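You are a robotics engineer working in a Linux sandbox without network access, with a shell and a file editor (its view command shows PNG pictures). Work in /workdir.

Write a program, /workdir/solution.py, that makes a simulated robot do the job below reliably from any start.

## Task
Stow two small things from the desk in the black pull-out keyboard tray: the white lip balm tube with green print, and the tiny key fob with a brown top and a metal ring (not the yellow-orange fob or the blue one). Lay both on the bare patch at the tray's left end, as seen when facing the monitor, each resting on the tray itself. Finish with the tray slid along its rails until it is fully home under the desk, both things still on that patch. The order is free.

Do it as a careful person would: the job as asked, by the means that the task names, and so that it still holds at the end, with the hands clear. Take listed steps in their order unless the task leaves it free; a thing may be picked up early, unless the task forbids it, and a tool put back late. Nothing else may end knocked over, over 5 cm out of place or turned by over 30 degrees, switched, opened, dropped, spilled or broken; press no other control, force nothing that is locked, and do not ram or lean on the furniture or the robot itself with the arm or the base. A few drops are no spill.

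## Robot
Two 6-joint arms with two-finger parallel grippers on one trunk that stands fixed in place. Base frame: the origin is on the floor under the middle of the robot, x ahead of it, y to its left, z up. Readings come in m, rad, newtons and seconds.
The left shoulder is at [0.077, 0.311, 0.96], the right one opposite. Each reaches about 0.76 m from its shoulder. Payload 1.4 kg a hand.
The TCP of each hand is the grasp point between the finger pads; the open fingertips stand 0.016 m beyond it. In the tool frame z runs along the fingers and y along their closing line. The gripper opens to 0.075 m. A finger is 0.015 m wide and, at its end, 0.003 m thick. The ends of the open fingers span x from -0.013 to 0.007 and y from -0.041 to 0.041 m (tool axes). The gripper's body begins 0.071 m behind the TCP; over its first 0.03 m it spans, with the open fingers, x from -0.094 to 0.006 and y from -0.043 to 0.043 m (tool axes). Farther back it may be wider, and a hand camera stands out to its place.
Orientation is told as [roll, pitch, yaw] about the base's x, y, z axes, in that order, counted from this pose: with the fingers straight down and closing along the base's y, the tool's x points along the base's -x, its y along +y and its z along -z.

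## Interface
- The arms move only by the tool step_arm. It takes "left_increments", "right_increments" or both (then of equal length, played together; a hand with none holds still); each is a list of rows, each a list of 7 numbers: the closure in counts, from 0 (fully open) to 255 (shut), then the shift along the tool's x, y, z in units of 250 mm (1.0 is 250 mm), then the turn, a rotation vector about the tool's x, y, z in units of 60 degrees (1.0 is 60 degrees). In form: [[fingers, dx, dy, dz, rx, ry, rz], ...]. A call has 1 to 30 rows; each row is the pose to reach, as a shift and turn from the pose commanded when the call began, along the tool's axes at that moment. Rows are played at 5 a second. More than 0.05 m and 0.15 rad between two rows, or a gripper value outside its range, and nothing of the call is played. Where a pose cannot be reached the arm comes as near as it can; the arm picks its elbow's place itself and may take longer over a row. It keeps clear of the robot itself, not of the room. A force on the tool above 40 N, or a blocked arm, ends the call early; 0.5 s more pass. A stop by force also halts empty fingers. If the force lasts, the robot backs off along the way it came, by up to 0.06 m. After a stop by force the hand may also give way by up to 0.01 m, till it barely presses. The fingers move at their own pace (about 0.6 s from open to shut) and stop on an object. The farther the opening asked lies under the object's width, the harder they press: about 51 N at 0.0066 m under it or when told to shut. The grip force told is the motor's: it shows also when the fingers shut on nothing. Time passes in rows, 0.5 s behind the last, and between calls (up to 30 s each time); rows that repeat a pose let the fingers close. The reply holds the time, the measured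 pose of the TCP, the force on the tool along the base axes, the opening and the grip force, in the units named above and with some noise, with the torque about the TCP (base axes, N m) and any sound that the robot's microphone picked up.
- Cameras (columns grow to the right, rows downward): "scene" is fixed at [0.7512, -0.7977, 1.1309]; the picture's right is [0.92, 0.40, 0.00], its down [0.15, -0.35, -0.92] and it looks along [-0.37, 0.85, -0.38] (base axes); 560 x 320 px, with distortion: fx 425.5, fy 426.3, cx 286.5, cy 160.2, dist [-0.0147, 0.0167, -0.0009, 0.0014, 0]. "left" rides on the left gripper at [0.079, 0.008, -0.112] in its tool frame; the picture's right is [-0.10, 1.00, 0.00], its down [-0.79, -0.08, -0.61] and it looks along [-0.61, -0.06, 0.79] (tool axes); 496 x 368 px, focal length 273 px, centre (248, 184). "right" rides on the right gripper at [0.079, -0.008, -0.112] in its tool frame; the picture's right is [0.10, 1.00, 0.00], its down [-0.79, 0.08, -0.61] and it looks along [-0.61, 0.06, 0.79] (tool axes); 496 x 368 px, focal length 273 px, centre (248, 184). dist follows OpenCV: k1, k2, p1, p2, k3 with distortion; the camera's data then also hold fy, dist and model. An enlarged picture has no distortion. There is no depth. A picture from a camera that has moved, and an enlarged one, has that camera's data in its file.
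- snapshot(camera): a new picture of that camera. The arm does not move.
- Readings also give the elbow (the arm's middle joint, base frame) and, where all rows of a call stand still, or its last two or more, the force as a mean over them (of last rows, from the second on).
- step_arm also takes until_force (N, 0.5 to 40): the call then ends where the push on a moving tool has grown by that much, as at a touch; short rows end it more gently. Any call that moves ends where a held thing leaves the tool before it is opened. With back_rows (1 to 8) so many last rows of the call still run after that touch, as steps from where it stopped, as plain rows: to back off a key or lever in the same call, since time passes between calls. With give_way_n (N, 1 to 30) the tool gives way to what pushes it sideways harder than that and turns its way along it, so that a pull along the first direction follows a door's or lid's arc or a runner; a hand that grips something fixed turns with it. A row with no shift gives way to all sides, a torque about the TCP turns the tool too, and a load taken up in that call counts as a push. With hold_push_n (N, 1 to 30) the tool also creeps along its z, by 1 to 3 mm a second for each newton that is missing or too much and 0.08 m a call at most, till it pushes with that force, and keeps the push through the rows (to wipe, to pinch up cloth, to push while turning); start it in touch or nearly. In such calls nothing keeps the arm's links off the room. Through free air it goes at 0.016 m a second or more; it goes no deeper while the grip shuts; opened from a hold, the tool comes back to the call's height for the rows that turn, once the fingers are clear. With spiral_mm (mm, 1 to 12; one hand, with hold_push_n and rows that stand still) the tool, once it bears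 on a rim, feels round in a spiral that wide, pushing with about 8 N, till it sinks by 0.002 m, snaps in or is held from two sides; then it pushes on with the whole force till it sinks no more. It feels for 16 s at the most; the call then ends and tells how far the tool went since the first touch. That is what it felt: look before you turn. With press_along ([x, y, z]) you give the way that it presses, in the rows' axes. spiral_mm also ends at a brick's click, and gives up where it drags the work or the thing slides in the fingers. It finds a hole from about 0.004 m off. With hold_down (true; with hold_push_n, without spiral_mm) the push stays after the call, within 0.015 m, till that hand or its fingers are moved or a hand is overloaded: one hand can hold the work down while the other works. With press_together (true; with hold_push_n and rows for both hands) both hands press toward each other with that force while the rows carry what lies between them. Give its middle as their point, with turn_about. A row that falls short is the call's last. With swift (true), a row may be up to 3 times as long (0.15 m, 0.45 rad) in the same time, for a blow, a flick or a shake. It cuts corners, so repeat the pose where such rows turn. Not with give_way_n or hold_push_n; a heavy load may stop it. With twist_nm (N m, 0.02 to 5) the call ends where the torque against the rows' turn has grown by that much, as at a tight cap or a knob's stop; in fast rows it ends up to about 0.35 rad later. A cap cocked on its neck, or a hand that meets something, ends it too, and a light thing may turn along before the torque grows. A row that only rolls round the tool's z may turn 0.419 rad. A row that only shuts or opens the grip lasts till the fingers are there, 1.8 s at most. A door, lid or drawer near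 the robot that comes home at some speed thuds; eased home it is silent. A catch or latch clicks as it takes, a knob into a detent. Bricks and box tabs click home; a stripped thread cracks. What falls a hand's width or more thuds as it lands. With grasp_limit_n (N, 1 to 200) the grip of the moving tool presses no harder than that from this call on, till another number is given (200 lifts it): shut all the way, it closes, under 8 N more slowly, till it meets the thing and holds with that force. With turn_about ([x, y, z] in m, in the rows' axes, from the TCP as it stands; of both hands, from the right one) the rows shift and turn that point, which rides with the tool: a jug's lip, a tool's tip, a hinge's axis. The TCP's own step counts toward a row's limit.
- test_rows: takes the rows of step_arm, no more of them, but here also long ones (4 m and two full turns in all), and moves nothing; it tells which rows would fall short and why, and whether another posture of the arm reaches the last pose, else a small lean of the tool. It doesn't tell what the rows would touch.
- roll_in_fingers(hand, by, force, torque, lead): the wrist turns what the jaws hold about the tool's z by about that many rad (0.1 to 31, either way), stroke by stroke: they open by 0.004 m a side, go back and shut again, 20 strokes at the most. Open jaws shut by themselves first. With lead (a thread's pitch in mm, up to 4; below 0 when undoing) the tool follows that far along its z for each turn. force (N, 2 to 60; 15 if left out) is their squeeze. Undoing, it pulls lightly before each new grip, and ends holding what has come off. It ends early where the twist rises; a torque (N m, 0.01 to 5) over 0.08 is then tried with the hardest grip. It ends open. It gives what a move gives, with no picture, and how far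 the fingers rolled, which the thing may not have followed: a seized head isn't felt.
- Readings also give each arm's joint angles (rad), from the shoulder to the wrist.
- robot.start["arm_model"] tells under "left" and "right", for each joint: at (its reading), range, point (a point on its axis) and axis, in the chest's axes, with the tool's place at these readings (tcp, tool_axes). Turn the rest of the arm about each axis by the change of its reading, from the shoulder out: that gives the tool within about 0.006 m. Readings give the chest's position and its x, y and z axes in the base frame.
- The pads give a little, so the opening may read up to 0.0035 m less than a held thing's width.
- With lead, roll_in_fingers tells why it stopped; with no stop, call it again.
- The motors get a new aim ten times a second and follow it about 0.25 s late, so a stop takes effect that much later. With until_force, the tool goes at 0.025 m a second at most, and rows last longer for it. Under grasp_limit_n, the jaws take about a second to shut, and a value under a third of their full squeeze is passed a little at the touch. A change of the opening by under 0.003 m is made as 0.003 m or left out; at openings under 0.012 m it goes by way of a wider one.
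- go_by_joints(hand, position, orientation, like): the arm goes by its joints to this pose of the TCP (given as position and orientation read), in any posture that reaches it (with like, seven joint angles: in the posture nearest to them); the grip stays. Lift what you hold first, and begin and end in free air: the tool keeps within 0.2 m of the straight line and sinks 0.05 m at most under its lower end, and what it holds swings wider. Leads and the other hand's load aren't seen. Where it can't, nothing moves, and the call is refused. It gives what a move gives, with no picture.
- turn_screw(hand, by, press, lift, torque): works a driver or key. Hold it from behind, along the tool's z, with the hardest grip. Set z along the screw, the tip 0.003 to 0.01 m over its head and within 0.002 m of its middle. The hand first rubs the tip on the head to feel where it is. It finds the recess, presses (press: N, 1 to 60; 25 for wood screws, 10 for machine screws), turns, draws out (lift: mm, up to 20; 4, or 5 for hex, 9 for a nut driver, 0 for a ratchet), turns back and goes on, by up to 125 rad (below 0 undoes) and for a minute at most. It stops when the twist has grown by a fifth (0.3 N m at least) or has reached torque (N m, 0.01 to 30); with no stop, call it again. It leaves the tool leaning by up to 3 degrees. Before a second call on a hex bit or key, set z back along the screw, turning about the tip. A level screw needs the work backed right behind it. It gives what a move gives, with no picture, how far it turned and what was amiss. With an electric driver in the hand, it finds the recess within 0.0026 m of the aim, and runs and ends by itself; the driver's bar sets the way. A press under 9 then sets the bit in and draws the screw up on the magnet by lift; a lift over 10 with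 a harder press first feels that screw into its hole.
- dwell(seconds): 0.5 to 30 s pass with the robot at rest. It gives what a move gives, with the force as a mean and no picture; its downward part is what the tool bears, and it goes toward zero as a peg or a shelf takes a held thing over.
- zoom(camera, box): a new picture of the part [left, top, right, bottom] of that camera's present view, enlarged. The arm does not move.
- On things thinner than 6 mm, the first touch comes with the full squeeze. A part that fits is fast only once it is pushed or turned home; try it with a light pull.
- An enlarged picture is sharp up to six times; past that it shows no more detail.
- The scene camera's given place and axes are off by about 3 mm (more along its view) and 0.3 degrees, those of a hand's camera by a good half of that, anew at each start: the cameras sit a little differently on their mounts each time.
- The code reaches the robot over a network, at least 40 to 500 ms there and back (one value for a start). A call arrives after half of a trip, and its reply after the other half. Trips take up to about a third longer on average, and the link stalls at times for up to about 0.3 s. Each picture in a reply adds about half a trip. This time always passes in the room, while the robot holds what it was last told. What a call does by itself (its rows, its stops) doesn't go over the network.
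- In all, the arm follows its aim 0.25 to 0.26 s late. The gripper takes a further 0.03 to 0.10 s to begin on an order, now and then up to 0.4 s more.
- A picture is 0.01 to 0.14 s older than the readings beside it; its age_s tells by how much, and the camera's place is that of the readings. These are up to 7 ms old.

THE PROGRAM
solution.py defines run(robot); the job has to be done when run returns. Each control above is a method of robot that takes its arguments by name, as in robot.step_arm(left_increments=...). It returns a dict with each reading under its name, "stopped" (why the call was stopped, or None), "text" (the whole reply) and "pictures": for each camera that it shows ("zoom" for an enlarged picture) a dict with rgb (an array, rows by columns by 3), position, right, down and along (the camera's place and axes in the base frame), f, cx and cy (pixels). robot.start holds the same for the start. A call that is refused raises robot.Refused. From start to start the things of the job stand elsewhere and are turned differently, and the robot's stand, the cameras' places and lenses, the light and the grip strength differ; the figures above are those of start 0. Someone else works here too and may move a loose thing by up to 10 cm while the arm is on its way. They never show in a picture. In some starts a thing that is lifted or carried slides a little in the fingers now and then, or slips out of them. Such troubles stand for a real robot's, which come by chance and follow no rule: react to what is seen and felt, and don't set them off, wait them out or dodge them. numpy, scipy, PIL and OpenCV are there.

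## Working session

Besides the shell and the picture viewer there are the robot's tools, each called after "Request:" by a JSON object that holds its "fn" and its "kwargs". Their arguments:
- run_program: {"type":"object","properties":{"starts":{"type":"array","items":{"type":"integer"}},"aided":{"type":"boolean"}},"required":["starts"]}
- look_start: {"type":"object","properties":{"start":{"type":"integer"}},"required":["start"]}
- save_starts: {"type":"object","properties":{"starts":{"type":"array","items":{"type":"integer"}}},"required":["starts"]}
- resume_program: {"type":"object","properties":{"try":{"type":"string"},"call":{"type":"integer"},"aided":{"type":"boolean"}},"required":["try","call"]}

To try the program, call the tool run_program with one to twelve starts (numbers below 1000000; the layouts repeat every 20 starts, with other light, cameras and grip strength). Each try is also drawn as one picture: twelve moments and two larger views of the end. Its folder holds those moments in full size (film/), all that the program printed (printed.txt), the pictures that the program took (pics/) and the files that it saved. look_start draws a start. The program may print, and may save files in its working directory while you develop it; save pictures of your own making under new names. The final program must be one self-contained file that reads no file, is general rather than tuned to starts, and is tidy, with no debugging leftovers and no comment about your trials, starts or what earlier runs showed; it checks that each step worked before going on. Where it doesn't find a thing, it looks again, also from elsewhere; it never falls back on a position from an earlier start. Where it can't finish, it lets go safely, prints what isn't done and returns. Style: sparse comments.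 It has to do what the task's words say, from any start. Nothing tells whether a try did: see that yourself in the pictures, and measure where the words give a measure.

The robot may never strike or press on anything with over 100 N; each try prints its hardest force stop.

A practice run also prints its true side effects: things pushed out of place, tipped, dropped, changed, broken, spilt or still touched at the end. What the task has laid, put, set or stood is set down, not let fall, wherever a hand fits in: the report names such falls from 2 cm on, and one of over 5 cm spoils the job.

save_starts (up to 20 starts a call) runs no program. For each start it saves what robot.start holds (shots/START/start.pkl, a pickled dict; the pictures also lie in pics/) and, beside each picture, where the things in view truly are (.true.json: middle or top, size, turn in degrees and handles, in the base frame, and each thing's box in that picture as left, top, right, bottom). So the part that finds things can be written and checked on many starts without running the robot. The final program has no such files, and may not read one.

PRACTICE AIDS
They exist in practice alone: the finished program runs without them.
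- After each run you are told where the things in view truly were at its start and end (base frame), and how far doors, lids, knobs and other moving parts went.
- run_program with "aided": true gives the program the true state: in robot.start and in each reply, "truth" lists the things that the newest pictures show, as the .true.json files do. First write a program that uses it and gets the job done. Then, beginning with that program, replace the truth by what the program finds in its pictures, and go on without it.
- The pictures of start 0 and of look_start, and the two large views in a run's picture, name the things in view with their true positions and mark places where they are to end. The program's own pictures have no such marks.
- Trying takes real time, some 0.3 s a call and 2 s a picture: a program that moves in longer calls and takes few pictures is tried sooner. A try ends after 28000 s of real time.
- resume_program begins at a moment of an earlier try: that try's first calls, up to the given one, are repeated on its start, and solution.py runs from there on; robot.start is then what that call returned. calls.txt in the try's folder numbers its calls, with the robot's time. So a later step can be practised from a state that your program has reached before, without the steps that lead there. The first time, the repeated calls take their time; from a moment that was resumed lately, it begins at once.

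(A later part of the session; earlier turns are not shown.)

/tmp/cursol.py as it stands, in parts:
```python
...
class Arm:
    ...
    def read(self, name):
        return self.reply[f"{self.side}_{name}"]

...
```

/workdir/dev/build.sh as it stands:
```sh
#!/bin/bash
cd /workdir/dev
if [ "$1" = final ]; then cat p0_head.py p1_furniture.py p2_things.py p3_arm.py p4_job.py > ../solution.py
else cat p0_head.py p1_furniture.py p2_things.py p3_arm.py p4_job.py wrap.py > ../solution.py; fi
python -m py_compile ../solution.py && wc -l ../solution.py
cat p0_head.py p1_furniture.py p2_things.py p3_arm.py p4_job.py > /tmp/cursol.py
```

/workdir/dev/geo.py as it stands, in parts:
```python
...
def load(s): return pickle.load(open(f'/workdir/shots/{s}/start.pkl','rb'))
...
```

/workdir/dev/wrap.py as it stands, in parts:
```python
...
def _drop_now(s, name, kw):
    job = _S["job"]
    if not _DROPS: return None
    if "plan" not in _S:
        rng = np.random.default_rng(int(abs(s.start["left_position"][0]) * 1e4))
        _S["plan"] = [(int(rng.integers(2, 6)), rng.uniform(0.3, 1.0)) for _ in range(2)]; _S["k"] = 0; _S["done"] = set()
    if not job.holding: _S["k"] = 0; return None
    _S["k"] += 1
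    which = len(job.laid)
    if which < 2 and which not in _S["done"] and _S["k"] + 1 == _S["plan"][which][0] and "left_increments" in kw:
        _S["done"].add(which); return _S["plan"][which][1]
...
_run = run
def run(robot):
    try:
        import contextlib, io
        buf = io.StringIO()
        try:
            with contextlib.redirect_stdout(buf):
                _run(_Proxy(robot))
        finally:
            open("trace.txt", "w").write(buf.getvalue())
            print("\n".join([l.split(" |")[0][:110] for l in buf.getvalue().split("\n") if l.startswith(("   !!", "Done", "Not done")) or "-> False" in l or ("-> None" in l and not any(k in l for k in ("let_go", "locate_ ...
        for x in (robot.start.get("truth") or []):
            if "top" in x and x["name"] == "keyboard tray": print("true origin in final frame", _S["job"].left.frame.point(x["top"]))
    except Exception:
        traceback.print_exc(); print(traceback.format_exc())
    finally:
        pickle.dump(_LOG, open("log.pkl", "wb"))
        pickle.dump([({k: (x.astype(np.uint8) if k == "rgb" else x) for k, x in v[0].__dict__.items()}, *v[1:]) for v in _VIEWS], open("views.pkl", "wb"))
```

```bash
cd /workdir/runs; for s in 829 1015; do echo == $s; sed -n '/feel_tray/,$p' 035_start$s/trace.txt | cut -c1-130; done; echo; sed -n '/feel_tray/,$p' 035_start2022/trace.txt | grep -v "  push" | cut -c1-130; grep -n "feel_tray\|undisturbed" 035_start2022/trace.txt | cut -c1-100
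```

```text
== 829
[122 t153.3] feel_tray() -> 0.5467195795103921
  push [123] @[ 0.0398 -0.1666  0.5878](90,48,0) d[ 0. -1. -1.] F[-0.  3.  1.] tray 0.24
  push [124] @[ 0.0405 -0.1676  0.5488](90,48,-0) d[-0. -0. -2.] F[1. 0. 2.] tray 0.24
  push [125] @[ 0.0404 -0.1683  0.5463](90,48,-0) d[-1. -0. -2.] F[1. 2. 2.] tray 0.24
[125 t158.2] settle([ 0.04   -0.168   0.5467](90,48,-0)) -> True @[ 0.0404 -0.1683  0.5463](90,48,-0) d[-1. -0. -2.] F[1. 2. 2.] w
   aside lip balm S(-0.0166 -0.0356 91 lv0.5680 sc0.86 L0)
   aside key fob S(0.0213 -0.0490 168 lv0.5680 sc0.87 L0)
[126 t158.2] undisturbed() -> True |fob [ 0.0261 -0.0411  0.581 ] yaw 172 tilt 3 |balm [-0.0137 -0.0313  0.576 ] yaw 92 tilt 90
[127 t161.0] travel([-0.27  0.02  0.88](10,11,-1)) -> True @[-0.2676  0.0186  0.8805](9,11,-1) d[-2.  1. -0.] F[ 4.  2. -1.] w0.03
   aside lip balm S(-0.0174 -0.0438 94 lv0.5680 sc0.81 L0)
   aside key fob S(0.0192 -0.0568 168 lv0.5680 sc0.68 L0)
  push [129] @[ 0.04   -0.1655  0.5458](90,48,0) d[-1.  3.  1.] F[ 1. -2. -1.] tray 0.24
  push [130] @[ 0.0397 -0.1586  0.549 ](90,48,0) d[-0.  2.  1.] F[-0. -2. -3.] tray 0.24
  push [131] @[ 0.0398 -0.1518  0.5469](90,48,0) d[-0.  1. -1.] F[-0. -1. -0.] tray 0.24
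  push [132] @[ 0.0388 -0.1495  0.545 ](90,48,-0) d[1. 5. 2.] F[ 0. -2. -3.] tray 0.24
  push [133] @[ 0.0386 -0.1434  0.5489](90,48,-0) d[1. 5. 3.] F[ 1. -1. -2.] tray 0.24
  push [134] @[ 0.0397 -0.1351  0.5475](90,48,0) d[-0.  3.  0.] F[ 0. -1. -2.] tray 0.24
  push [135] @[ 0.0385 -0.1316  0.5459](90,48,-0) d[1. 5. 2.] F[ 1. -1. -1.] tray 0.24
  push [136] @[ 0.0382 -0.13    0.5461](90,47,-1) d[ 1. 10.  5.] F[-1. -3. -3.] tray 0.24
  push [137] @[ 0.0376 -0.1303  0.5417](89,46,-1) d[ 2. 16.  5.] F[-1. -6.  4.] tray 0.24
  push [138] @[ 0.037  -0.1302  0.5416](88,44,-1) d[ 3. 22. 14.] F[ 1. -2. -4.] tray 0.24
  push [139] @[ 0.0367 -0.13    0.542 ](88,43,-1) d[ 3. 28. 17.] F[ 1. -4. -4.] tray 0.2399
  push [140] @[ 0.0364 -0.1299  0.5422](88,42,-1) d[ 3. 33. 20.] F[ 1. -7.  0.] tray 0.2399
  push [141] @[ 0.0355 -0.13    0.5414](87,41,-1) d[ 4. 40. 22.] F[ 1. -9.  2.] tray 0.2399
  push [142] @[ 0.035  -0.1299  0.541 ](87,40,-2) d[ 5. 45. 25.] F[  1. -10.   1.] tray 0.2399
  push [143] @[ 0.0342 -0.1298  0.5398](87,39,-2) d[ 5. 51. 28.] F[ 0. -8. -0.] tray 0.2399
  push [144] @[ 0.0338 -0.1297  0.5395](87,38,-2) d[ 6. 57. 31.] F[  1. -11.   1.] tray 0.2398
  push [145] @[ 0.0329 -0.1297  0.538 ](86,37,-2) d[ 7. 63. 35.] F[  2. -12.   3.] tray 0.2398
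  push [146] @[ 0.0325 -0.1296  0.537 ](86,36,-2) d[ 7. 69. 39.] F[  0. -13.   2.] tray 0.2398
  push [147] @[ 0.032  -0.1294  0.5369](86,35,-2) d[ 7. 75. 42.] F[  1. -12.   1.] tray 0.2397
  push [148] @[ 0.0313 -0.129   0.5359](86,34,-2) d[ 8. 81. 44.] F[  0. -14.   2.] tray 0.2396
  push [149] @[ 0.031  -0.1292  0.5363](85,32,-2) d[ 8. 87. 47.] F[  1. -18.   7.] tray 0.2396
  push [150] @[ 0.0308 -0.1289  0.536 ](85,32,-2) d[ 9. 92. 48.] F[ -0. -21.  10.] tray 0.2393
  push [151] @[ 0.0305 -0.1262  0.5367](85,31,-3) d[ 9. 96. 49.] F[ -0. -20.  10.] tray 0.2364
  push [152] @[ 0.0308 -0.1201  0.5369](85,31,-3) d[ 9. 96. 49.] F[  0. -21.  11.] tray 0.2303
  push [153] @[ 0.031  -0.1148  0.537 ](85,31,-3) d[ 8. 96. 49.] F[  1. -20.  11.] tray 0.2251
  push [154] @[ 0.0309 -0.11    0.5369](84,31,-3) d[ 9. 98. 49.] F[  2. -18.  13.] tray 0.2203
  push [155] @[ 0.0315 -0.0861  0.5357](84,34,-3) d[ 8. 94. 51.] F[ -1. -22.  17.] tray 0.1977
   aside lip balm S(-0.0196 -0.0018 92 lv0.5680 sc0.91 L0)
   aside key fob None
[156 t215.1] watch_tray([Sighting(x=np.float64(-0.017422338443890416), y=np.float64(-0.04380018304740547, -0.08613205697708051) ->
  push [157] @[ 0.0325 -0.0583  0.5324](84,39,-4) d[ 7. 86. 54.] F[ -1. -20.  16.] tray 0.1718
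  push [158] @[ 0.0337 -0.0299  0.5304](84,45,-5) d[ 6. 77. 57.] F[ -1. -20.  12.] tray 0.1448
[158 t218.8] push(<function Job.plan_push.<locals>.<lambda> at 0x7f6867e62520>, 0.5467195795103921) -> False
  push [159] @[ 0.0405 -0.0708  0.5336](90,55,-0) d[-0. -4. -3.] F[-1.  2.  2.] tray 0.144
  push [160] @[ 0.0367 -0.08    0.5442](89,54,-1) d[3. 5. 7.] F[-0.  1. -6.] tray 0.144
  push [161] @[ 0.0413 -0.073   0.5532](90,55,1) d[2. 3. 4.] F[-1.  0. -4.] tray 0.144
  push [162] @[ 0.0414 -0.0734  0.5535](90,56,-0) d[1. 2. 1.] F[-1. -0. -1.] tray 0.144
  push [163] @[ 0.0413 -0.0734  0.5536](90,56,0) d[-1.  0. -2.] F[-1.  0.  2.] tray 0.144
  push [164] @[ 0.0405 -0.0742  0.5514](90,56,0) d[-1. -0. -2.] F[ 0. -1.  4.] tray 0.144
[164 t227.5] settle([ 0.04   -0.0749  0.5507](90,55,0)) -> True @[ 0.0405 -0.0742  0.5514](90,56,0) d[-1. -0. -2.] F[ 0. -1.  4.] 
  push [165] @[ 0.0413 -0.0675  0.5531](90,56,0) d[-2. -1. -3.] F[-1. -1.  4.] tray 0.144
  push [166] @[ 0.0424 -0.0472  0.551 ](91,60,1) d[-3. -1. -3.] F[ 1. -1.  4.] tray 0.144
  push [167] @[ 0.0426 -0.0276  0.554 ](91,63,1) d[-3. -1. -4.] F[ 0. -1.  3.] tray 0.144
  push [168] @[ 0.0419 -0.0194  0.5516](89,66,-1) d[-3. 11. -4.] F[ -1. -17.  19.] tray 0.1399
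  push [169] @[ 0.0419 -0.0071  0.5513](89,67,-1) d[-3. 19.  2.] F[ -2. -18.  16.] tray 0.1281
  push [170] @[0.0423 0.0104 0.5515](88,68,-2) d[-3. 21.  7.] F[ -2. -21.  14.] tray 0.1114
  push [171] @[0.0426 0.0306 0.5507](88,71,-2) d[-3. 21.  9.] F[ -2. -19.  14.] tray 0.0914
  push [172] @[0.043  0.0496 0.5503](87,74,-2) d[-4. 22. 10.] F[ -1. -21.  15.] tray 0.0733
  push [173] @[0.0436 0.0694 0.5496](88,78,-2) d[-4. 22. 12.] F[ -1. -19.  12.] tray 0.0542
  push [174] @[0.0443 0.0906 0.5489](87,81,-3) d[-5. 21. 14.] F[ -1. -18.   8.] tray 0.0343
  push [175] @[0.0443 0.0931 0.5488](88,82,-2) d[-5. 21. 14.] F[ -2. -20.  12.] tray 0.0319
  push [176] @[0.0442 0.0951 0.5485](88,82,-2) d[-5. 22. 14.] F[ -1. -19.  11.] tray 0.03
  push [177] @[0.0445 0.0973 0.5486](88,83,-2) d[-5. 23. 15.] F[ -1. -20.  12.] tray 0.0279
  push [178] @[0.0446 0.1005 0.5486](88,83,-2) d[-5. 23. 16.] F[ -1. -20.  12.] tray 0.0251
  push [179] @[0.0446 0.1043 0.5485](88,83,-2) d[-5. 22. 16.] F[ -1. -19.  10.] tray 0.0212
  push [180] @[0.0447 0.107  0.5482](88,84,-1) d[-5. 22. 15.] F[ -2. -22.  12.] tray 0.0187
  push [181] @[0.0447 0.109  0.5484](88,84,-1) d[-5. 23. 16.] F[ -2. -21.  12.] tray 0.0166
  push [182] @[0.0448 0.1116 0.5484](88,83,-1) d[-6. 24. 16.] F[ -1. -21.  11.] tray 0.0143
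  push [183] @[0.0446 0.1155 0.5484](88,83,-1) d[-5. 23. 17.] F[ -2. -21.  11.] tray 0.0102
  push [184] @[0.045  0.1198 0.5482](88,83,-1) d[-6. 22. 16.] F[ -2. -21.  12.] tray 0.0062
  push [185] @[0.0449 0.1234 0.5485](89,84,-1) d[-6. 21. 15.] F[ -1. -18.   8.] tray 0.0027
   !! 186 ['heard: thud']
  push [186] @[0.0451 0.1266 0.5481](89,84,-0) d[-6. 21. 15.] F[ -1. -18.   6.] tray -0.0
  push [187] @[0.0451 0.127  0.5473](91,84,1) d[-6. 23. 16.] F[ -3. -26.  14.] tray -0.0
[187 t269.3] push(<function Job.plan_push.<locals>.<lambda> at 0x7f6867e62520>, 0.5507195795103921) -> True
  push [188] @[0.0381 0.078  0.5414](88,80,-2) d[2. 4. 6.] F[ 1.  2. -7.] tray -0.0
  push [189] @[ 0.0375 -0.0509  0.5475](89,59,-1) d[2. 3. 3.] F[-0.  1. -3.] tray -0.0
Done: the key fob and the lip balm lie on the patch, and the tray is home.
== 1015
[115 t144.0] feel_tray() -> 0.5683766312212957
  push [116] @[ 0.0818 -0.1665  0.6104](89,52,-0) d[-2. -1. -2.] F[1. 2. 2.] tray 0.24
  push [117] @[ 0.0813 -0.1676  0.5702](89,52,-0) d[-1. -0. -2.] F[1. 1. 2.] tray 0.24
[117 t148.2] settle([ 0.08   -0.168   0.5684](90,52,0)) -> True @[ 0.0813 -0.1676  0.5702](89,52,-0) d[-1. -0. -2.] F[1. 1. 2.] w0
   aside lip balm S(-0.0190 -0.0331 89 lv0.5680 sc0.86 L0)
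   aside key fob S(0.0280 -0.0406 147 lv0.5680 sc0.90 L0)
[118 t148.2] undisturbed() -> True |fob [ 0.0128 -0.0441  0.581 ] yaw 146 tilt 3 |balm [-0.034  -0.0356  0.576 ] yaw 85 tilt 90
[119 t151.0] travel([-0.27  0.02  0.88](20,15,0)) -> True @[-0.2679  0.0193  0.8793](20,15,0) d[-2.  1.  1.] F[ 3. -1. -1.] w0.032
   aside lip balm S(-0.0167 -0.0138 87 lv0.5680 sc0.84 L0)
   aside key fob S(0.0311 -0.0206 152 lv0.5680 sc0.86 L0)
  push [121] @[ 0.0814 -0.1609  0.5692](90,52,0) d[-1. -1. -3.] F[ 1. -0.  3.] tray 0.24
  push [122] @[ 0.0786 -0.1579  0.5687](90,52,-0) d[ 1.  2. -1.] F[-0. -2. -1.] tray 0.24
  push [123] @[ 0.0772 -0.1537  0.5673](90,52,-0) d[3. 4. 2.] F[-0. -1. -3.] tray 0.24
  push [124] @[ 0.0771 -0.1506  0.5674](89,51,-1) d[3. 7. 5.] F[-0. -2. -3.] tray 0.24
  push [125] @[ 0.0764 -0.15    0.5669](89,50,-1) d[ 4. 12.  7.] F[-0. -4. -1.] tray 0.24
  push [126] @[ 0.0753 -0.1499  0.5628](87,49,-2) d[ 5. 18.  6.] F[ 1. -8.  7.] tray 0.2399
  push [127] @[ 0.0749 -0.1492  0.5621](87,48,-2) d[ 5. 23. 15.] F[ 1. -6. -3.] tray 0.2399
  push [128] @[ 0.0748 -0.1488  0.5624](86,47,-2) d[ 5. 29. 19.] F[ 1. -6. -2.] tray 0.2399
  push [129] @[ 0.0744 -0.1482  0.5625](86,46,-2) d[ 6. 34. 21.] F[ 0. -8. -0.] tray 0.2399
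  push [130] @[ 0.0742 -0.1478  0.5627](85,45,-3) d[ 6. 40. 22.] F[  1. -10.   1.] tray 0.2398
  push [131] @[ 0.0737 -0.1474  0.5622](84,44,-3) d[ 6. 45. 24.] F[  1. -12.   3.] tray 0.2398
  push [132] @[ 0.0737 -0.1468  0.5617](84,43,-3) d[ 6. 51. 27.] F[  1. -13.   4.] tray 0.2398
  push [133] @[ 0.0727 -0.1465  0.56  ](84,41,-3) d[ 7. 57. 30.] F[  0. -15.   5.] tray 0.2397
  push [134] @[ 0.072  -0.1458  0.5592](83,40,-3) d[ 8. 62. 34.] F[  0. -14.   5.] tray 0.2397
  push [135] @[ 0.0718 -0.1456  0.5587](83,39,-3) d[ 8. 68. 37.] F[  1. -15.   5.] tray 0.2396
  push [136] @[ 0.0714 -0.145   0.558 ](82,38,-3) d[ 9. 73. 40.] F[  2. -15.   4.] tray 0.2395
  push [137] @[ 0.0712 -0.1445  0.5581](82,37,-3) d[ 9. 78. 42.] F[  1. -17.   6.] tray 0.2389
  push [138] @[ 0.0711 -0.1394  0.5579](82,37,-3) d[ 9. 79. 44.] F[  1. -18.   9.] tray 0.2341
  push [139] @[ 0.071  -0.1339  0.558 ](82,37,-3) d[ 9. 80. 44.] F[  0. -18.   9.] tray 0.2285
  push [140] @[ 0.0711 -0.1281  0.5582](82,37,-3) d[ 9. 80. 44.] F[ -0. -19.   9.] tray 0.2227
  push [141] @[ 0.0708 -0.1221  0.558 ](82,37,-4) d[ 9. 80. 44.] F[  1. -18.   8.] tray 0.2169
  push [142] @[ 0.0706 -0.1165  0.5579](83,37,-4) d[ 9. 81. 44.] F[  1. -19.  10.] tray 0.2111
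  push [143] @[ 0.0703 -0.1128  0.5578](82,37,-4) d[10. 83. 45.] F[  1. -17.  13.] tray 0.2074
  push [144] @[ 0.0702 -0.1074  0.558 ](82,37,-4) d[10. 83. 45.] F[  1. -19.  13.] tray 0.2022
  push [145] @[ 0.0695 -0.0841  0.5549](82,40,-5) d[11. 80. 48.] F[  2. -17.  10.] tray 0.1791
   aside lip balm S(-0.0215 0.0476 87 lv0.5680 sc0.81 L0)
   aside key fob S(0.0247 0.0403 148 lv0.5680 sc0.82 L0)
[146 t199.0] watch_tray([Sighting(x=np.float64(-0.016733526649093288), y=np.float64(-0.01377368847757639, -0.08412154555342355) ->
  push [147] @[ 0.0687 -0.0602  0.5532](81,44,-7) d[11. 76. 52.] F[ -2. -21.  16.] tray 0.1559
  push [148] @[ 0.0683 -0.0331  0.5533](80,48,-8) d[12. 69. 53.] F[ -1. -17.  13.] tray 0.1289
  push [149] @[ 0.0679 -0.0022  0.5531](80,54,-10) d[12. 58. 51.] F[ -2. -18.  13.] tray 0.0972
  push [150] @[0.0676 0.0267 0.5526](79,60,-11) d[12. 49. 48.] F[ -1. -17.  13.] tray 0.0678
  push [151] @[0.0696 0.0503 0.5496](78,66,-12) d[10. 46. 49.] F[ -1. -18.  10.] tray 0.0451
[151 t208.0] push(<function Job.plan_push.<locals>.<lambda> at 0x7f3b64d0d6c0>, 0.5683766312212957) -> False
  push [152] @[0.0833 0.0101 0.5548](90,70,0) d[-3. -5. -5.] F[-2. -0. -1.] tray 0.0451
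  push [153] @[0.078  0.0018 0.566 ](88,69,-2) d[2. 4. 6.] F[ 0.  2. -5.] tray 0.0451
  push [154] @[0.0795 0.004  0.571 ](90,70,0) d[3. 5. 8.] F[-1.  1. -4.] tray 0.0451
[154 t213.2] settle([0.08   0.0053 0.5724](90,70,0)) -> True @[0.0795 0.004  0.571 ](90,70,0) d[3. 5. 8.] F[-1.  1. -4.] w0.0
  push [155] @[0.0816 0.0115 0.5744](91,70,1) d[0. 3. 3.] F[-1. -2. -1.] tray 0.0451
  push [156] @[0.0845 0.0366 0.5775](91,74,1) d[-2. -2. -5.] F[-1. -1.  4.] tray 0.0451
  push [157] @[0.0845 0.0463 0.574 ](92,79,2) d[-2.  9. -7.] F[ -4. -18.  16.] tray 0.045
  push [158] @[0.0843 0.0599 0.5745](90,80,-0) d[-2. 15. -1.] F[ -2. -17.  13.] tray 0.0319
  push [159] @[0.0843 0.0637 0.575 ](90,79,-0) d[-2. 17.  3.] F[ -1. -17.  10.] tray 0.0281
  push [160] @[0.084  0.0707 0.5748](88,80,-3) d[-2. 16.  4.] F[ -2. -17.  12.] tray 0.0214
  push [161] @[0.0838 0.0782 0.5748](86,81,-5) d[-2. 15.  3.] F[ -1. -18.  12.] tray 0.0134
  push [162] @[0.0837 0.081  0.5748](86,81,-4) d[-2. 15.  2.] F[ -2. -17.  12.] tray 0.0106
  push [163] @[0.0835 0.0826 0.5749](87,81,-4) d[-1. 16.  2.] F[ -2. -18.  11.] tray 0.0092
  push [164] @[0.0836 0.086  0.5749](87,82,-4) d[-2. 16.  3.] F[ -1. -18.  12.] tray 0.0055
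  push [165] @[0.0834 0.0889 0.5748](87,82,-4) d[-1. 16.  3.] F[ -1. -17.  13.] tray 0.0027
  push [166] @[0.0834 0.0914 0.5746](88,83,-3) d[-1. 16.  3.] F[ -3. -20.  14.] tray -0.0
  push [167] @[0.0832 0.0914 0.5746](89,84,-2) d[-1. 19.  4.] F[ -3. -23.  16.] tray -0.0
  push [168] @[0.0831 0.0918 0.5748](89,84,-2) d[-1. 22.  6.] F[ -3. -26.  16.] tray -0.0
[168 t239.0] push(<function Job.plan_push.<locals>.<lambda> at 0x7f3b64d0d6c0>, 0.5723766312212957) -> True
  push [169] @[0.076  0.0423 0.5673](87,75,-3) d[4. 4. 8.] F[-0.  0. -3.] tray 0.0
  push [170] @[ 0.0777 -0.0506  0.5694](89,62,-1) d[2. 3. 3.] F[-1.  0. -3.] tray 0.0
Done: the key fob and the lip balm lie on the patch, and the tray is home.

[124 t203.4] feel_tray() -> 0.5622914806955626 cpu1.6
[127 t210.1] settle([ 0.2    -0.168   0.5623](90,64,-0)) -> True @[ 0.1996 -0.1681  0.5614](90,64,0) d[-2. -0. -1.] F[ 0. -1.  1.]
   aside lip balm S(-0.0059 -0.0372 90 lv0.5680 sc0.87 L0)
   aside key fob S(0.0311 -0.0488 1 lv0.5680 sc0.93 L0)
[128 t210.1] undisturbed() -> True |fob [ 0.0167 -0.0414  0.573 ] yaw 1 tilt 3
[129 t213.2] travel([-0.27  0.02  0.88](20,15,0)) -> True @[-0.2683  0.0183  0.8809](20,15,0) d[-2.  2. -1.] F[ 4. -1. -0.] w0.032
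   aside lip balm S(0.0017 -0.0338 88 lv0.5680 sc0.82 L0)
   aside key fob S(0.0391 -0.0454 -0 lv0.5680 sc0.84 L0)
   aside lip balm S(0.0018 -0.0149 89 lv0.5680 sc0.82 L0)
   aside key fob S(0.0421 -0.0247 -9 lv0.5680 sc0.79 L0)
[148 t247.8] watch_tray([Sighting(x=np.float64(0.001721031274719072), y=np.float64(-0.03380008652426324), -0.08785870485658787) ->
[167 t285.3] push(<function Job.plan_push.<locals>.<lambda> at 0x7f66bb2f7c40>, 0.5622914806955626) -> True
Done: the key fob and the lip balm lie on the patch, and the tray is home.
90:[124 t203.4] feel_tray() -> 0.5622914806955626 cpu1.6
97:[128 t210.1] undisturbed() -> True |fob [ 0.0167 -0.0414  0.573 ] yaw 1 tilt 3
```

```bash
cd /workdir/dev; python - <<'E'
import geo
m={}
for n,f in ((2000,'near'),(2005,'high'),(2012,'far'),(829,'blind'),(2016,'blind'),(2002,'high')):
    m[round(geo.load(n)['left_position'][0]*1e4)+100000*round(geo.load(n)['right_position'][0]*1e3)]=f
s=open('wrap.py').read()
s=s.replace('def run(robot):\n    try:','''_FAULTS = %r
_find_desk = find_desk
def find_desk(p):
    return None if _FAULT == "blind" and p["rgb"].shape[1] == 560 else _find_desk(p)
def run(robot):
    global _FAULT
    _FAULT = _FAULTS.get(round(robot.start['left_position'][0]*1e4)+100000*round(robot.start['right_position'][0]*1e3)); print("fault", _FAULT)
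    try:'''%m)
open('wrap.py','w').write(s); print(m)
E
./build.sh
```

```text
{35503353: 'near', 33603107: 'high', 26604074: 'far', 32003348: 'blind', 26603296: 'blind', 31003657: 'high'}
1346 ../solution.py
```

Request:
{"fn": "run_program", "kwargs": {"starts": [2000,2005,2012,829,2016,2002], "aided": true}}

```text
start 2000: the program ran to its end; ended at 277 s after 206 calls; force stops 0; side effects: none; picture: runs/036_start2000/film.png
truly, at the start (base frame, m): lip balm middle [0.467, 0.099, 0.715], turned -45.0 degrees; keyboard tray top [0.487, -0.119, 0.568], turned -45.0 degrees; brown key fob middle [0.345, 0.227, 0.712], turned 57.0 degrees; keyboard tray middle [0.714, -0.284, 0.558], slid to 0.24 (shut 0.0, open 0.24); microphone boom swivel middle [0.514, 0.441, 0.977], turned to -0.0 degrees (shut 0.0, open 60.0); microphone boom middle [0.542, 0.457, 1.003], turned to -0.0 degrees (shut 0.0, open 35.0); microphone stand middle [0.536, 0.456, 0.834], turned -45.0 degrees; brown key fob's button middle [0.342, 0.243, 0.72], slid to -0.0 (shut 0.0, open 0.004); lip balm cap middle [0.448, 0.079, 0.715], turned -45.0 degrees; left ctrl key middle [0.497, -0.217, 0.593], slid to -0.0 (shut 0.0, open 0.004); left shift key middle [0.517, -0.211, 0.594], slid to -0.0 (shut 0.0, open 0.004); caps lock key middle [0.527, -0.194, 0.595], slid to -0.0 (shut 0.0, open 0.004); microphone middle [0.696, 0.598, 1.02], turned to -0.0 degrees (shut 0.0, open 30.0); system key middle [0.514, -0.234, 0.593], slid to -0.0 (shut 0.0, open 0.004); Tab key middle [0.539, -0.179, 0.597], slid to -0.0 (shut 0.0, open 0.004); tick key middle [0.549, -0.162, 0.598], slid to -0.0 (shut 0.0, open 0.004)
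truly, at the end (base frame, m): lip balm middle [0.619, 0.048, 0.576], turned -50.0 degrees; brown key fob middle [0.635, -0.004, 0.573], turned 34.0 degrees; keyboard tray middle [0.883, -0.114, 0.558], slid to -0.0 (shut 0.0, open 0.24); system key middle [0.682, -0.065, 0.593], slid to -0.0 (shut 0.0, open 0.004); left ctrl key middle [0.665, -0.049, 0.593], slid to -0.0 (shut 0.0, open 0.004); left Alt key middle [0.699, -0.082, 0.593], slid to -0.0 (shut 0.0, open 0.004); left clamp knob middle [0.513, 0.021, 0.637], turned to 0.0 degrees (shut 0.0, open 90.0); space key middle [0.749, -0.133, 0.593], slid to -0.0 (shut 0.0, open 0.004); left shift key middle [0.686, -0.042, 0.594], slid to -0.0 (shut 0.0, open 0.004); Z key middle [0.707, -0.064, 0.594], slid to -0.0 (shut 0.0, open 0.004); lip balm cap middle [0.599, 0.03, 0.576], turned -50.0 degrees; brown key fob's button middle [0.639, 0.011, 0.581], slid to -0.0 (shut 0.0, open 0.004); A key middle [0.714, -0.044, 0.595], slid to -0.0 (shut 0.0, open 0.004); caps lock key middle [0.696, -0.025, 0.595], slid to -0.0 (shut 0.0, open 0.004); S key middle [0.728, -0.057, 0.595], slid to -0.0 (shut 0.0, open 0.004); right Alt key middle [0.799, -0.184, 0.593], slid to -0.0 (shut 0.0, open 0.004)
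truly, parts that move: keyboard tray slides from 0 (shut) to 240 (open) mm: 240 at the start, -0 to 240 on the way, -0 at the end; microphone boom swivel turns from 0 (shut) to 60 (open) degrees: -0 at the start, -0 to -0 on the way, -0 at the end; microphone boom turns from 0 (shut) to 35 (open) degrees: -0 at the start, -0 to -0 on the way, -0 at the end; brown key fob's button slides from 0 (shut) to 4 (open) mm: -0 at the start, -0 to -0 on the way, -0 at the end; left ctrl key slides from 0 (shut) to 4 (open) mm: -0 at the start, -0 to -0 on the way, -0 at the end; left shift key slides from 0 (shut) to 4 (open) mm: -0 at the start, -0 to -0 on the way, -0 at the end; caps lock key slides from 0 (shut) to 4 (open) mm: -0 at the start, -0 to -0 on the way, -0 at the end; microphone turns from 0 (shut) to 30 (open) degrees: -0 at the start, -0 to -0 on the way, -0 at the end
fault near
[128 t157.0] touch_down(0.5379999999999999) -> None @[ 0.0279 -0.0971  0.5347](90,45,1) d[-3. -1. -3.] F[-0. -
[186 t239.1] push(<function Job.plan_push.<locals>.<lambda> at 0x7fb054082520>, 0.5557708493902689) -> False
Done: the key fob and the lip balm lie on the patch, and the tray is home.
true origin in final frame [-0.0009  0.0112  0.568 ]

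start 2005: the program ran to its end; ended at 392 s after 227 calls; force stops 0; side effects: none; picture: runs/036_start2005/film.png
truly, at the start (base frame, m): lip balm middle [0.467, 0.099, 0.715], turned -45.0 degrees; keyboard tray top [0.487, -0.119, 0.568], turned -45.0 degrees; brown key fob middle [0.429, 0.144, 0.712], turned -171.0 degrees; keyboard tray middle [0.714, -0.284, 0.558], slid to 0.24 (shut 0.0, open 0.24); brown key fob's button middle [0.419, 0.132, 0.72], slid to -0.0 (shut 0.0, open 0.004); lip balm cap middle [0.448, 0.079, 0.715], turned -45.0 degrees; microphone boom swivel middle [0.514, 0.441, 0.977], turned to -0.0 degrees (shut 0.0, open 60.0); microphone boom wing knob middle [0.494, 0.462, 0.979], turned to 0.0 degrees (shut 0.0, open 90.0); microphone boom middle [0.542, 0.457, 1.003], turned to -0.0 degrees (shut 0.0, open 35.0); left clamp knob middle [0.513, 0.021, 0.637], turned to 0.0 degrees (shut 0.0, open 90.0); left ctrl key middle [0.497, -0.217, 0.593], slid to -0.0 (shut 0.0, open 0.004); left shift key middle [0.517, -0.211, 0.594], slid to -0.0 (shut 0.0, open 0.004); system key middle [0.514, -0.234, 0.593], slid to -0.0 (shut 0.0, open 0.004); white remote control middle [0.659, 0.161, 0.715], turned 72.0 degrees; caps lock key middle [0.527, -0.194, 0.595], slid to -0.0 (shut 0.0, open 0.004); Tab key middle [0.539, -0.179, 0.597], slid to -0.0 (shut 0.0, open 0.004)
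truly, at the end (base frame, m): lip balm middle [0.621, 0.046, 0.576], turned -48.0 degrees; keyboard tray top [0.656, 0.051, 0.568], turned -45.0 degrees; brown key fob middle [0.656, 0.012, 0.573], turned -158.0 degrees; keyboard tray middle [0.883, -0.114, 0.558], slid to 0.0 (shut 0.0, open 0.24); left clamp knob middle [0.513, 0.021, 0.637], turned to 0.0 degrees (shut 0.0, open 90.0); left ctrl key middle [0.666, -0.048, 0.593], slid to -0.0 (shut 0.0, open 0.004); system key middle [0.683, -0.064, 0.593], slid to -0.0 (shut 0.0, open 0.004); left Alt key middle [0.7, -0.081, 0.593], slid to -0.0 (shut 0.0, open 0.004); lip balm cap middle [0.602, 0.028, 0.576], turned -48.0 degrees; brown key fob's button middle [0.649, -0.002, 0.581], slid to -0.0 (shut 0.0, open 0.004); left shift key middle [0.687, -0.041, 0.594], slid to -0.0 (shut 0.0, open 0.004); Z key middle [0.708, -0.063, 0.594], slid to -0.0 (shut 0.0, open 0.004); X key middle [0.722, -0.076, 0.594], slid to -0.0 (shut 0.0, open 0.004); C key middle [0.735, -0.09, 0.594], slid to -0.0 (shut 0.0, open 0.004); caps lock key middle [0.697, -0.024, 0.595], slid to -0.0 (shut 0.0, open 0.004); space key middle [0.75, -0.132, 0.593], slid to -0.0 (shut 0.0, open 0.004)
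truly, parts that move: keyboard tray slides from 0 (shut) to 240 (open) mm: 240 at the start, -0 to 240 on the way, 0 at the end; brown key fob's button slides from 0 (shut) to 4 (open) mm: -0 at the start, -0 to -0 on the way, -0 at the end; microphone boom swivel turns from 0 (shut) to 60 (open) degrees: -0 at the start, -0 to -0 on the way, -0 at the end; microphone boom wing knob turns from 0 (shut) to 90 (open) degrees: 0 at the start, 0 to 0 on the way, 0 at the end; microphone boom turns from 0 (shut) to 35 (open) degrees: -0 at the start, -0 to -0 on the way, -0 at the end; left clamp knob turns from 0 (shut) to 90 (open) degrees: 0 at the start, 0 to 0 on the way, 0 at the end; left ctrl key slides from 0 (shut) to 4 (open) mm: -0 at the start, -0 to -0 on the way, -0 at the end; left shift key slides from 0 (shut) to 4 (open) mm: -0 at the start, -0 to -0 on the way, -0 at the end
fault high
   !! 76 ['stopped in row 5 (left hand): the held thing left the tool; the commanded pose is now the measured 
[76 t116.2] carry([ 0.017  -0.0416  0.576 ](-30,48,-8)) -> False
[169 t272.3] watch_tray([Sighting(x=np.float64(0.03913804292039012), y=np.float64(-0.03266773215962539),, -0.0
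[169 t272.3] push(<function Job.plan_push.<locals>.<lambda> at 0x7ffa6128b2e0>, 0.577336766747501) -> False
[184 t302.6] watch_tray([Sighting(x=np.float64(0.03913804292039012), y=np.float64(-0.03266773215962539),, -0.0
[184 t302.6] push(<function Job.plan_push.<locals>.<lambda> at 0x7ffa6128b2e0>, 0.567336766747501) -> False cp
Done: the key fob and the lip balm lie on the patch, and the tray is home.
true origin in final frame [-0.0147  0.0229  0.568 ]

start 2012: the program ran to its end; ended at 301 s after 196 calls; force stops 0; side effects: none; picture: runs/036_start2012/film.png
truly, at the start (base frame, m): lip balm middle [0.361, 0.134, 0.715], turned -45.0 degrees; keyboard tray top [0.381, -0.083, 0.568], turned -45.0 degrees; brown key fob middle [0.367, 0.346, 0.712], turned -133.0 degrees; keyboard tray middle [0.608, -0.249, 0.558], slid to 0.24 (shut 0.0, open 0.24); white remote's on button middle [0.503, 0.213, 0.723], slid to -0.0 (shut 0.0, open 0.001); brown key fob's button middle [0.367, 0.331, 0.72], slid to -0.0 (shut 0.0, open 0.004); white remote's cooler button middle [0.517, 0.199, 0.723], slid to -0.0 (shut 0.0, open 0.001); white remote's warmer button middle [0.522, 0.216, 0.723], slid to -0.0 (shut 0.0, open 0.001); white remote's mode button middle [0.537, 0.202, 0.723], slid to -0.0 (shut 0.0, open 0.001); lip balm cap middle [0.342, 0.115, 0.715], turned -45.0 degrees; white remote control middle [0.553, 0.197, 0.715], turned 72.0 degrees; left speaker grille middle [0.626, 0.359, 0.849], turned -44.0 degrees; microphone boom middle [0.435, 0.492, 1.003], turned to -0.0 degrees (shut 0.0, open 35.0); microphone stand middle [0.43, 0.492, 0.834], turned -45.0 degrees; left clamp knob middle [0.407, 0.056, 0.637], turned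 to 0.0 degrees (shut 0.0, open 90.0); left speaker middle [0.687, 0.422, 0.836], turned -44.0 degrees
truly, at the end (base frame, m): lip balm middle [0.515, 0.084, 0.576], turned -47.0 degrees; keyboard tray top [0.55, 0.087, 0.568], turned -45.0 degrees; brown key fob middle [0.574, 0.065, 0.573], turned -174.0 degrees; keyboard tray middle [0.777, -0.079, 0.558], slid to 0.0 (shut 0.0, open 0.24); space key middle [0.644, -0.097, 0.593], slid to -0.0 (shut 0.0, open 0.004); left Alt key middle [0.594, -0.046, 0.593], slid to -0.0 (shut 0.0, open 0.004); right Alt key middle [0.694, -0.147, 0.593], slid to -0.0 (shut 0.0, open 0.004); B key middle [0.656, -0.082, 0.594], slid to -0.0 (shut 0.0, open 0.004); N key middle [0.669, -0.095, 0.594], slid to -0.0 (shut 0.0, open 0.004); V key middle [0.642, -0.068, 0.594], slid to -0.0 (shut 0.0, open 0.004); system key middle [0.577, -0.029, 0.593], slid to -0.0 (shut 0.0, open 0.004); Fn key middle [0.711, -0.164, 0.593], slid to -0.0 (shut 0.0, open 0.004); C key middle [0.629, -0.055, 0.594], slid to -0.0 (shut 0.0, open 0.004); X key middle [0.615, -0.041, 0.594], slid to -0.0 (shut 0.0, open 0.004); left ctrl key middle [0.56, -0.012, 0.593], slid to -0.0 (shut 0.0, open 0.004); menu key middle [0.727, -0.181, 0.593], slid to -0.0 (shut 0.0, open 0.004)
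truly, parts that move: keyboard tray slides from 0 (shut) to 240 (open) mm: 240 at the start, -0 to 240 on the way, 0 at the end; white remote's on button slides from 0 (shut) to 1 (open) mm: -0 at the start, -0 to -0 on the way, -0 at the end; brown key fob's button slides from 0 (shut) to 4 (open) mm: -0 at the start, -0 to -0 on the way, -0 at the end; white remote's cooler button slides from 0 (shut) to 1 (open) mm: -0 at the start, -0 to -0 on the way, -0 at the end; white remote's warmer button slides from 0 (shut) to 1 (open) mm: -0 at the start, -0 to -0 on the way, -0 at the end; white remote's mode button slides from 0 (shut) to 1 (open) mm: -0 at the start, -0 to -0 on the way, -0 at the end; microphone boom turns from 0 (shut) to 35 (open) degrees: -0 at the start, -0 to -0 on the way, -0 at the end; left clamp knob turns from 0 (shut) to 90 (open) degrees: 0 at the start, 0 to 0 on the way, 0 at the end
fault far
[125 t172.5] undisturbed() -> False
Done: the key fob and the lip balm lie on the patch, and the tray is home.
true origin in final frame [-0.0012  0.008   0.568 ]

start 829: the program ran to its end; ended at 299 s after 215 calls; force stops 1, the hardest at 40 N; side effects: none; picture: runs/036_start829/film.png
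truly, at the start (base frame, m): lip balm middle [0.432, 0.205, 0.715], turned -45.0 degrees; keyboard tray top [0.451, -0.012, 0.568], turned -45.0 degrees; brown key fob middle [0.391, 0.272, 0.712], turned -61.0 degrees; keyboard tray middle [0.678, -0.178, 0.558], slid to 0.24 (shut 0.0, open 0.24); brown key fob's button middle [0.406, 0.267, 0.72], slid to -0.0 (shut 0.0, open 0.004); lip balm cap middle [0.413, 0.186, 0.715], turned -45.0 degrees; white remote's on button middle [0.573, 0.284, 0.723], slid to -0.0 (shut 0.0, open 0.001); left clamp knob middle [0.477, 0.127, 0.637], turned to 0.0 degrees (shut 0.0, open 90.0); left ctrl key middle [0.462, -0.111, 0.593], slid to -0.0 (shut 0.0, open 0.004); white remote control middle [0.624, 0.267, 0.715], turned 72.0 degrees; microphone boom middle [0.506, 0.563, 1.003], turned to -0.0 degrees (shut 0.0, open 35.0); left shift key middle [0.482, -0.104, 0.594], slid to -0.0 (shut 0.0, open 0.004); caps lock key middle [0.492, -0.088, 0.595], slid to -0.0 (shut 0.0, open 0.004); system key middle [0.478, -0.128, 0.593], slid to -0.0 (shut 0.0, open 0.004); Tab key middle [0.504, -0.072, 0.597], slid to -0.0 (shut 0.0, open 0.004); tick key middle [0.514, -0.056, 0.598], slid to -0.0 (shut 0.0, open 0.004)
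truly, at the end (base frame, m): lip balm middle [0.584, 0.155, 0.576], turned -45.0 degrees; keyboard tray top [0.621, 0.157, 0.568], turned -45.0 degrees; brown key fob middle [0.675, 0.165, 0.573], turned -179.0 degrees; keyboard tray middle [0.848, -0.008, 0.558], slid to -0.0 (shut 0.0, open 0.24); left clamp knob middle [0.477, 0.127, 0.637], turned to 0.0 degrees (shut 0.0, open 90.0); left ctrl key middle [0.631, 0.059, 0.593], slid to -0.0 (shut 0.0, open 0.004); system key middle [0.648, 0.042, 0.593], slid to -0.0 (shut 0.0, open 0.004); left Alt key middle [0.664, 0.025, 0.593], slid to -0.0 (shut 0.0, open 0.004); lip balm cap middle [0.565, 0.137, 0.576], turned -45.0 degrees; left shift key middle [0.651, 0.065, 0.594], slid to -0.0 (shut 0.0, open 0.004); Z key middle [0.673, 0.043, 0.594], slid to -0.0 (shut 0.0, open 0.004); X key middle [0.686, 0.03, 0.594], slid to -0.0 (shut 0.0, open 0.004); caps lock key middle [0.661, 0.082, 0.595], slid to -0.0 (shut 0.0, open 0.004); C key middle [0.7, 0.016, 0.594], slid to -0.0 (shut 0.0, open 0.004); space key middle [0.715, -0.026, 0.593], slid to -0.0 (shut 0.0, open 0.004); A key middle [0.68, 0.064, 0.595], slid to -0.0 (shut 0.0, open 0.004)
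truly, parts that move: keyboard tray slides from 0 (shut) to 240 (open) mm: 240 at the start, -0 to 240 on the way, -0 at the end; brown key fob's button slides from 0 (shut) to 4 (open) mm: -0 at the start, -0 to -0 on the way, -0 at the end; white remote's on button slides from 0 (shut) to 1 (open) mm: -0 at the start, -0 to -0 on the way, -0 at the end; left clamp knob turns from 0 (shut) to 90 (open) degrees: 0 at the start, 0 to 0 on the way, 0 at the end; left ctrl key slides from 0 (shut) to 4 (open) mm: -0 at the start, -0 to -0 on the way, -0 at the end; microphone boom turns from 0 (shut) to 35 (open) degrees: -0 at the start, -0 to -0 on the way, -0 at the end; left shift key slides from 0 (shut) to 4 (open) mm: -0 at the start, -0 to -0 on the way, -0 at the end; caps lock key slides from 0 (shut) to 4 (open) mm: -0 at the start, -0 to -0 on the way, -0 at the end
fault blind
[129 t160.2] undisturbed() -> False
   !! 212 ['heard: thud']
   !! 213 ['stopped in row 5 (right hand): the force on the tool passed its limit at 40 N (the readings are fr
Done: the key fob and the lip balm lie on the patch, and the tray is home.
true origin in final frame [0.005  0.0023 0.568 ]

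start 2016: the program ran to its end; ended at 389 s after 245 calls; force stops 1, the hardest at 40 N; side effects: none; picture: runs/036_start2016/film.png
truly, at the start (base frame, m): lip balm middle [0.467, 0.169, 0.715], turned -45.0 degrees; keyboard tray top [0.487, -0.048, 0.568], turned -45.0 degrees; brown key fob middle [0.411, 0.405, 0.712], turned -153.0 degrees; keyboard tray middle [0.714, -0.213, 0.558], slid to 0.24 (shut 0.0, open 0.24); lip balm cap middle [0.448, 0.15, 0.715], turned -45.0 degrees; brown key fob's button middle [0.405, 0.39, 0.72], slid to -0.0 (shut 0.0, open 0.004); white remote's warmer button middle [0.629, 0.251, 0.723], slid to -0.0 (shut 0.0, open 0.001); left clamp knob middle [0.513, 0.091, 0.637], turned to 0.0 degrees (shut 0.0, open 90.0); microphone boom middle [0.542, 0.527, 1.003], turned to -0.0 degrees (shut 0.0, open 35.0); white remote control middle [0.659, 0.232, 0.715], turned 72.0 degrees; microphone stand middle [0.536, 0.527, 0.834], turned -45.0 degrees; left speaker grille middle [0.733, 0.394, 0.849], turned -44.0 degrees; left ctrl key middle [0.497, -0.146, 0.593], slid to -0.0 (shut 0.0, open 0.004)
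truly, at the end (base frame, m): lip balm middle [0.618, 0.111, 0.576], turned -52.0 degrees; keyboard tray top [0.656, 0.122, 0.568], turned -45.0 degrees; brown key fob middle [0.635, 0.075, 0.573], turned -25.0 degrees; keyboard tray middle [0.883, -0.044, 0.558], slid to 0.0 (shut 0.0, open 0.24); left clamp knob middle [0.513, 0.091, 0.637], turned to 0.0 degrees (shut 0.0, open 90.0); left ctrl key middle [0.666, 0.023, 0.593], slid to -0.0 (shut 0.0, open 0.004); lip balm cap middle [0.597, 0.095, 0.576], turned -52.0 degrees; system key middle [0.683, 0.006, 0.593], slid to -0.0 (shut 0.0, open 0.004); left Alt key middle [0.7, -0.011, 0.593], slid to -0.0 (shut 0.0, open 0.004); left shift key middle [0.687, 0.03, 0.594], slid to -0.0 (shut 0.0, open 0.004); brown key fob's button middle [0.65, 0.079, 0.581], slid to -0.0 (shut 0.0, open 0.004); Z key middle [0.708, 0.008, 0.594], slid to -0.0 (shut 0.0, open 0.004); X key middle [0.722, -0.006, 0.594], slid to -0.0 (shut 0.0, open 0.004); caps lock key middle [0.697, 0.047, 0.595], slid to -0.0 (shut 0.0, open 0.004); C key middle [0.735, -0.019, 0.594], slid to -0.0 (shut 0.0, open 0.004); space key middle [0.75, -0.061, 0.593], slid to -0.0 (shut 0.0, open 0.004)
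truly, parts that move: keyboard tray slides from 0 (shut) to 240 (open) mm: 240 at the start, -0 to 240 on the way, 0 at the end; brown key fob's button slides from 0 (shut) to 4 (open) mm: -0 at the start, -0 to -0 on the way, -0 at the end; white remote's warmer button slides from 0 (shut) to 1 (open) mm: -0 at the start, -0 to -0 on the way, -0 at the end; left clamp knob turns from 0 (shut) to 90 (open) degrees: 0 at the start, 0 to 0 on the way, 0 at the end; microphone boom turns from 0 (shut) to 35 (open) degrees: -0 at the start, -0 to -0 on the way, -0 at the end; left ctrl key slides from 0 (shut) to 4 (open) mm: -0 at the start, -0 to -0 on the way, -0 at the end; left shift key slides from 0 (shut) to 4 (open) mm: -0 at the start, -0 to -0 on the way, -0 at the end; caps lock key slides from 0 (shut) to 4 (open) mm: -0 at the start, -0 to -0 on the way, -0 at the end
fault blind
   !! 5 ['right hand out of reach, approached as far as the arm can: row 2 (row 2: joint 4 at its end (1 is at
   !! 93 ['stopped in row 5 (left hand): the held thing left the tool; the commanded pose is now the measured 
[93 t142.0] carry([ 0.0101 -0.0391  0.576 ](-30,28,-12)) -> False
[176 t270.9] touch_down(0.5379999999999999) -> None @[ 0.0271 -0.0988  0.5357](90,45,1) d[-2.  1. -4.] F[-1. -
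   !! 243 ['stopped in row 3 (right hand): the force on the tool passed its limit at 40 N (the readings are fr
Done: the key fob and the lip balm lie on the patch, and the tray is home.
true origin in final frame [-0.0287  0.03    0.568 ]

start 2002: the program ran to its end; ended at 314 s after 205 calls; force stops 1, the hardest at 40 N; side effects: none; picture: runs/036_start2002/film.png
truly, at the start (base frame, m): lip balm middle [0.361, 0.134, 0.715], turned -45.0 degrees; keyboard tray top [0.381, -0.083, 0.568], turned -45.0 degrees; brown key fob middle [0.425, 0.23, 0.712], turned 76.0 degrees; keyboard tray middle [0.608, -0.249, 0.558], slid to 0.24 (shut 0.0, open 0.24); lip balm cap middle [0.342, 0.115, 0.715], turned -45.0 degrees; brown key fob's button middle [0.417, 0.244, 0.72], slid to -0.0 (shut 0.0, open 0.004); white remote's on button middle [0.503, 0.213, 0.723], slid to -0.0 (shut 0.0, open 0.001); white remote's cooler button middle [0.517, 0.199, 0.723], slid to -0.0 (shut 0.0, open 0.001); white remote's warmer button middle [0.523, 0.215, 0.723], slid to -0.0 (shut 0.0, open 0.001); white remote's mode button middle [0.537, 0.202, 0.723], slid to -0.0 (shut 0.0, open 0.001); white remote control middle [0.553, 0.196, 0.715], turned 72.0 degrees; left clamp knob middle [0.407, 0.056, 0.637], turned to 0.0 degrees (shut 0.0, open 90.0); microphone boom swivel middle [0.408, 0.477, 0.977], turned to -0.0 degrees (shut 0.0, open 60.0); left speaker grille middle [0.626, 0.359, 0.849], turned -44.0 degrees; microphone boom middle [0.436, 0.492, 1.003], turned to -0.0 degrees (shut 0.0, open 35.0); left ctrl key middle [0.391, -0.182, 0.593], slid to -0.0 (shut 0.0, open 0.004)
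truly, at the end (base frame, m): lip balm middle [0.51, 0.086, 0.576], turned -46.0 degrees; brown key fob middle [0.527, 0.04, 0.573], turned 45.0 degrees; keyboard tray middle [0.777, -0.079, 0.558], slid to -0.0 (shut 0.0, open 0.24); space key middle [0.654, -0.084, 0.593], slid to -0.0 (shut 0.0, open 0.004); left Alt key middle [0.606, -0.031, 0.593], slid to -0.0 (shut 0.0, open 0.004); right Alt key middle [0.701, -0.137, 0.593], slid to -0.0 (shut 0.0, open 0.004); system key middle [0.59, -0.013, 0.593], slid to -0.0 (shut 0.0, open 0.004); Fn key middle [0.717, -0.154, 0.593], slid to -0.0 (shut 0.0, open 0.004); left ctrl key middle [0.574, 0.005, 0.593], slid to -0.0 (shut 0.0, open 0.004); menu key middle [0.733, -0.172, 0.593], slid to -0.0 (shut 0.0, open 0.004); right ctrl key middle [0.749, -0.19, 0.593], slid to -0.0 (shut 0.0, open 0.004); left key middle [0.766, -0.209, 0.593], slid to -0.0 (shut 0.0, open 0.004); keyboard middle [0.719, -0.082, 0.58], turned -48.0 degrees; brown key fob's button middle [0.528, 0.056, 0.581], slid to -0.0 (shut 0.0, open 0.004); lip balm cap middle [0.492, 0.067, 0.576], turned -46.0 degrees; down key middle [0.779, -0.223, 0.593], slid to -0.0 (shut 0.0, open 0.004)
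truly, parts that move: keyboard tray slides from 0 (shut) to 240 (open) mm: 240 at the start, -0 to 240 on the way, -0 at the end; brown key fob's button slides from 0 (shut) to 4 (open) mm: -0 at the start, -0 to -0 on the way, -0 at the end; white remote's on button slides from 0 (shut) to 1 (open) mm: -0 at the start, -0 to -0 on the way, -0 at the end; white remote's cooler button slides from 0 (shut) to 1 (open) mm: -0 at the start, -0 to -0 on the way, -0 at the end; white remote's warmer button slides from 0 (shut) to 1 (open) mm: -0 at the start, -0 to -0 on the way, -0 at the end; white remote's mode button slides from 0 (shut) to 1 (open) mm: -0 at the start, -0 to -0 on the way, -0 at the end; left clamp knob turns from 0 (shut) to 90 (open) degrees: 0 at the start, 0 to 0 on the way, 0 at the end; microphone boom swivel turns from 0 (shut) to 60 (open) degrees: -0 at the start, -0 to -0 on the way, -0 at the end
fault high
[149 t210.8] watch_tray([Sighting(x=np.float64(-0.0018617006375822817), y=np.float64(-0.0378314234238367, -0.0
[149 t210.8] push(<function Job.plan_push.<locals>.<lambda> at 0x7fe682cead40>, 0.5900527852006188) -> False
[165 t239.2] watch_tray([Sighting(x=np.float64(-0.0018617006375822817), y=np.float64(-0.0378314234238367, -0.0
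[165 t239.2] push(<function Job.plan_push.<locals>.<lambda> at 0x7fe682cead40>, 0.5800527852006188) -> False
   !! 203 ['stopped in row 7 (right hand): the force on the tool passed its limit at 40 N (the readings are fr
Done: the key fob and the lip balm lie on the patch, and the tray is home.
true origin in final frame [-0.0041  0.0079  0.568 ]
```

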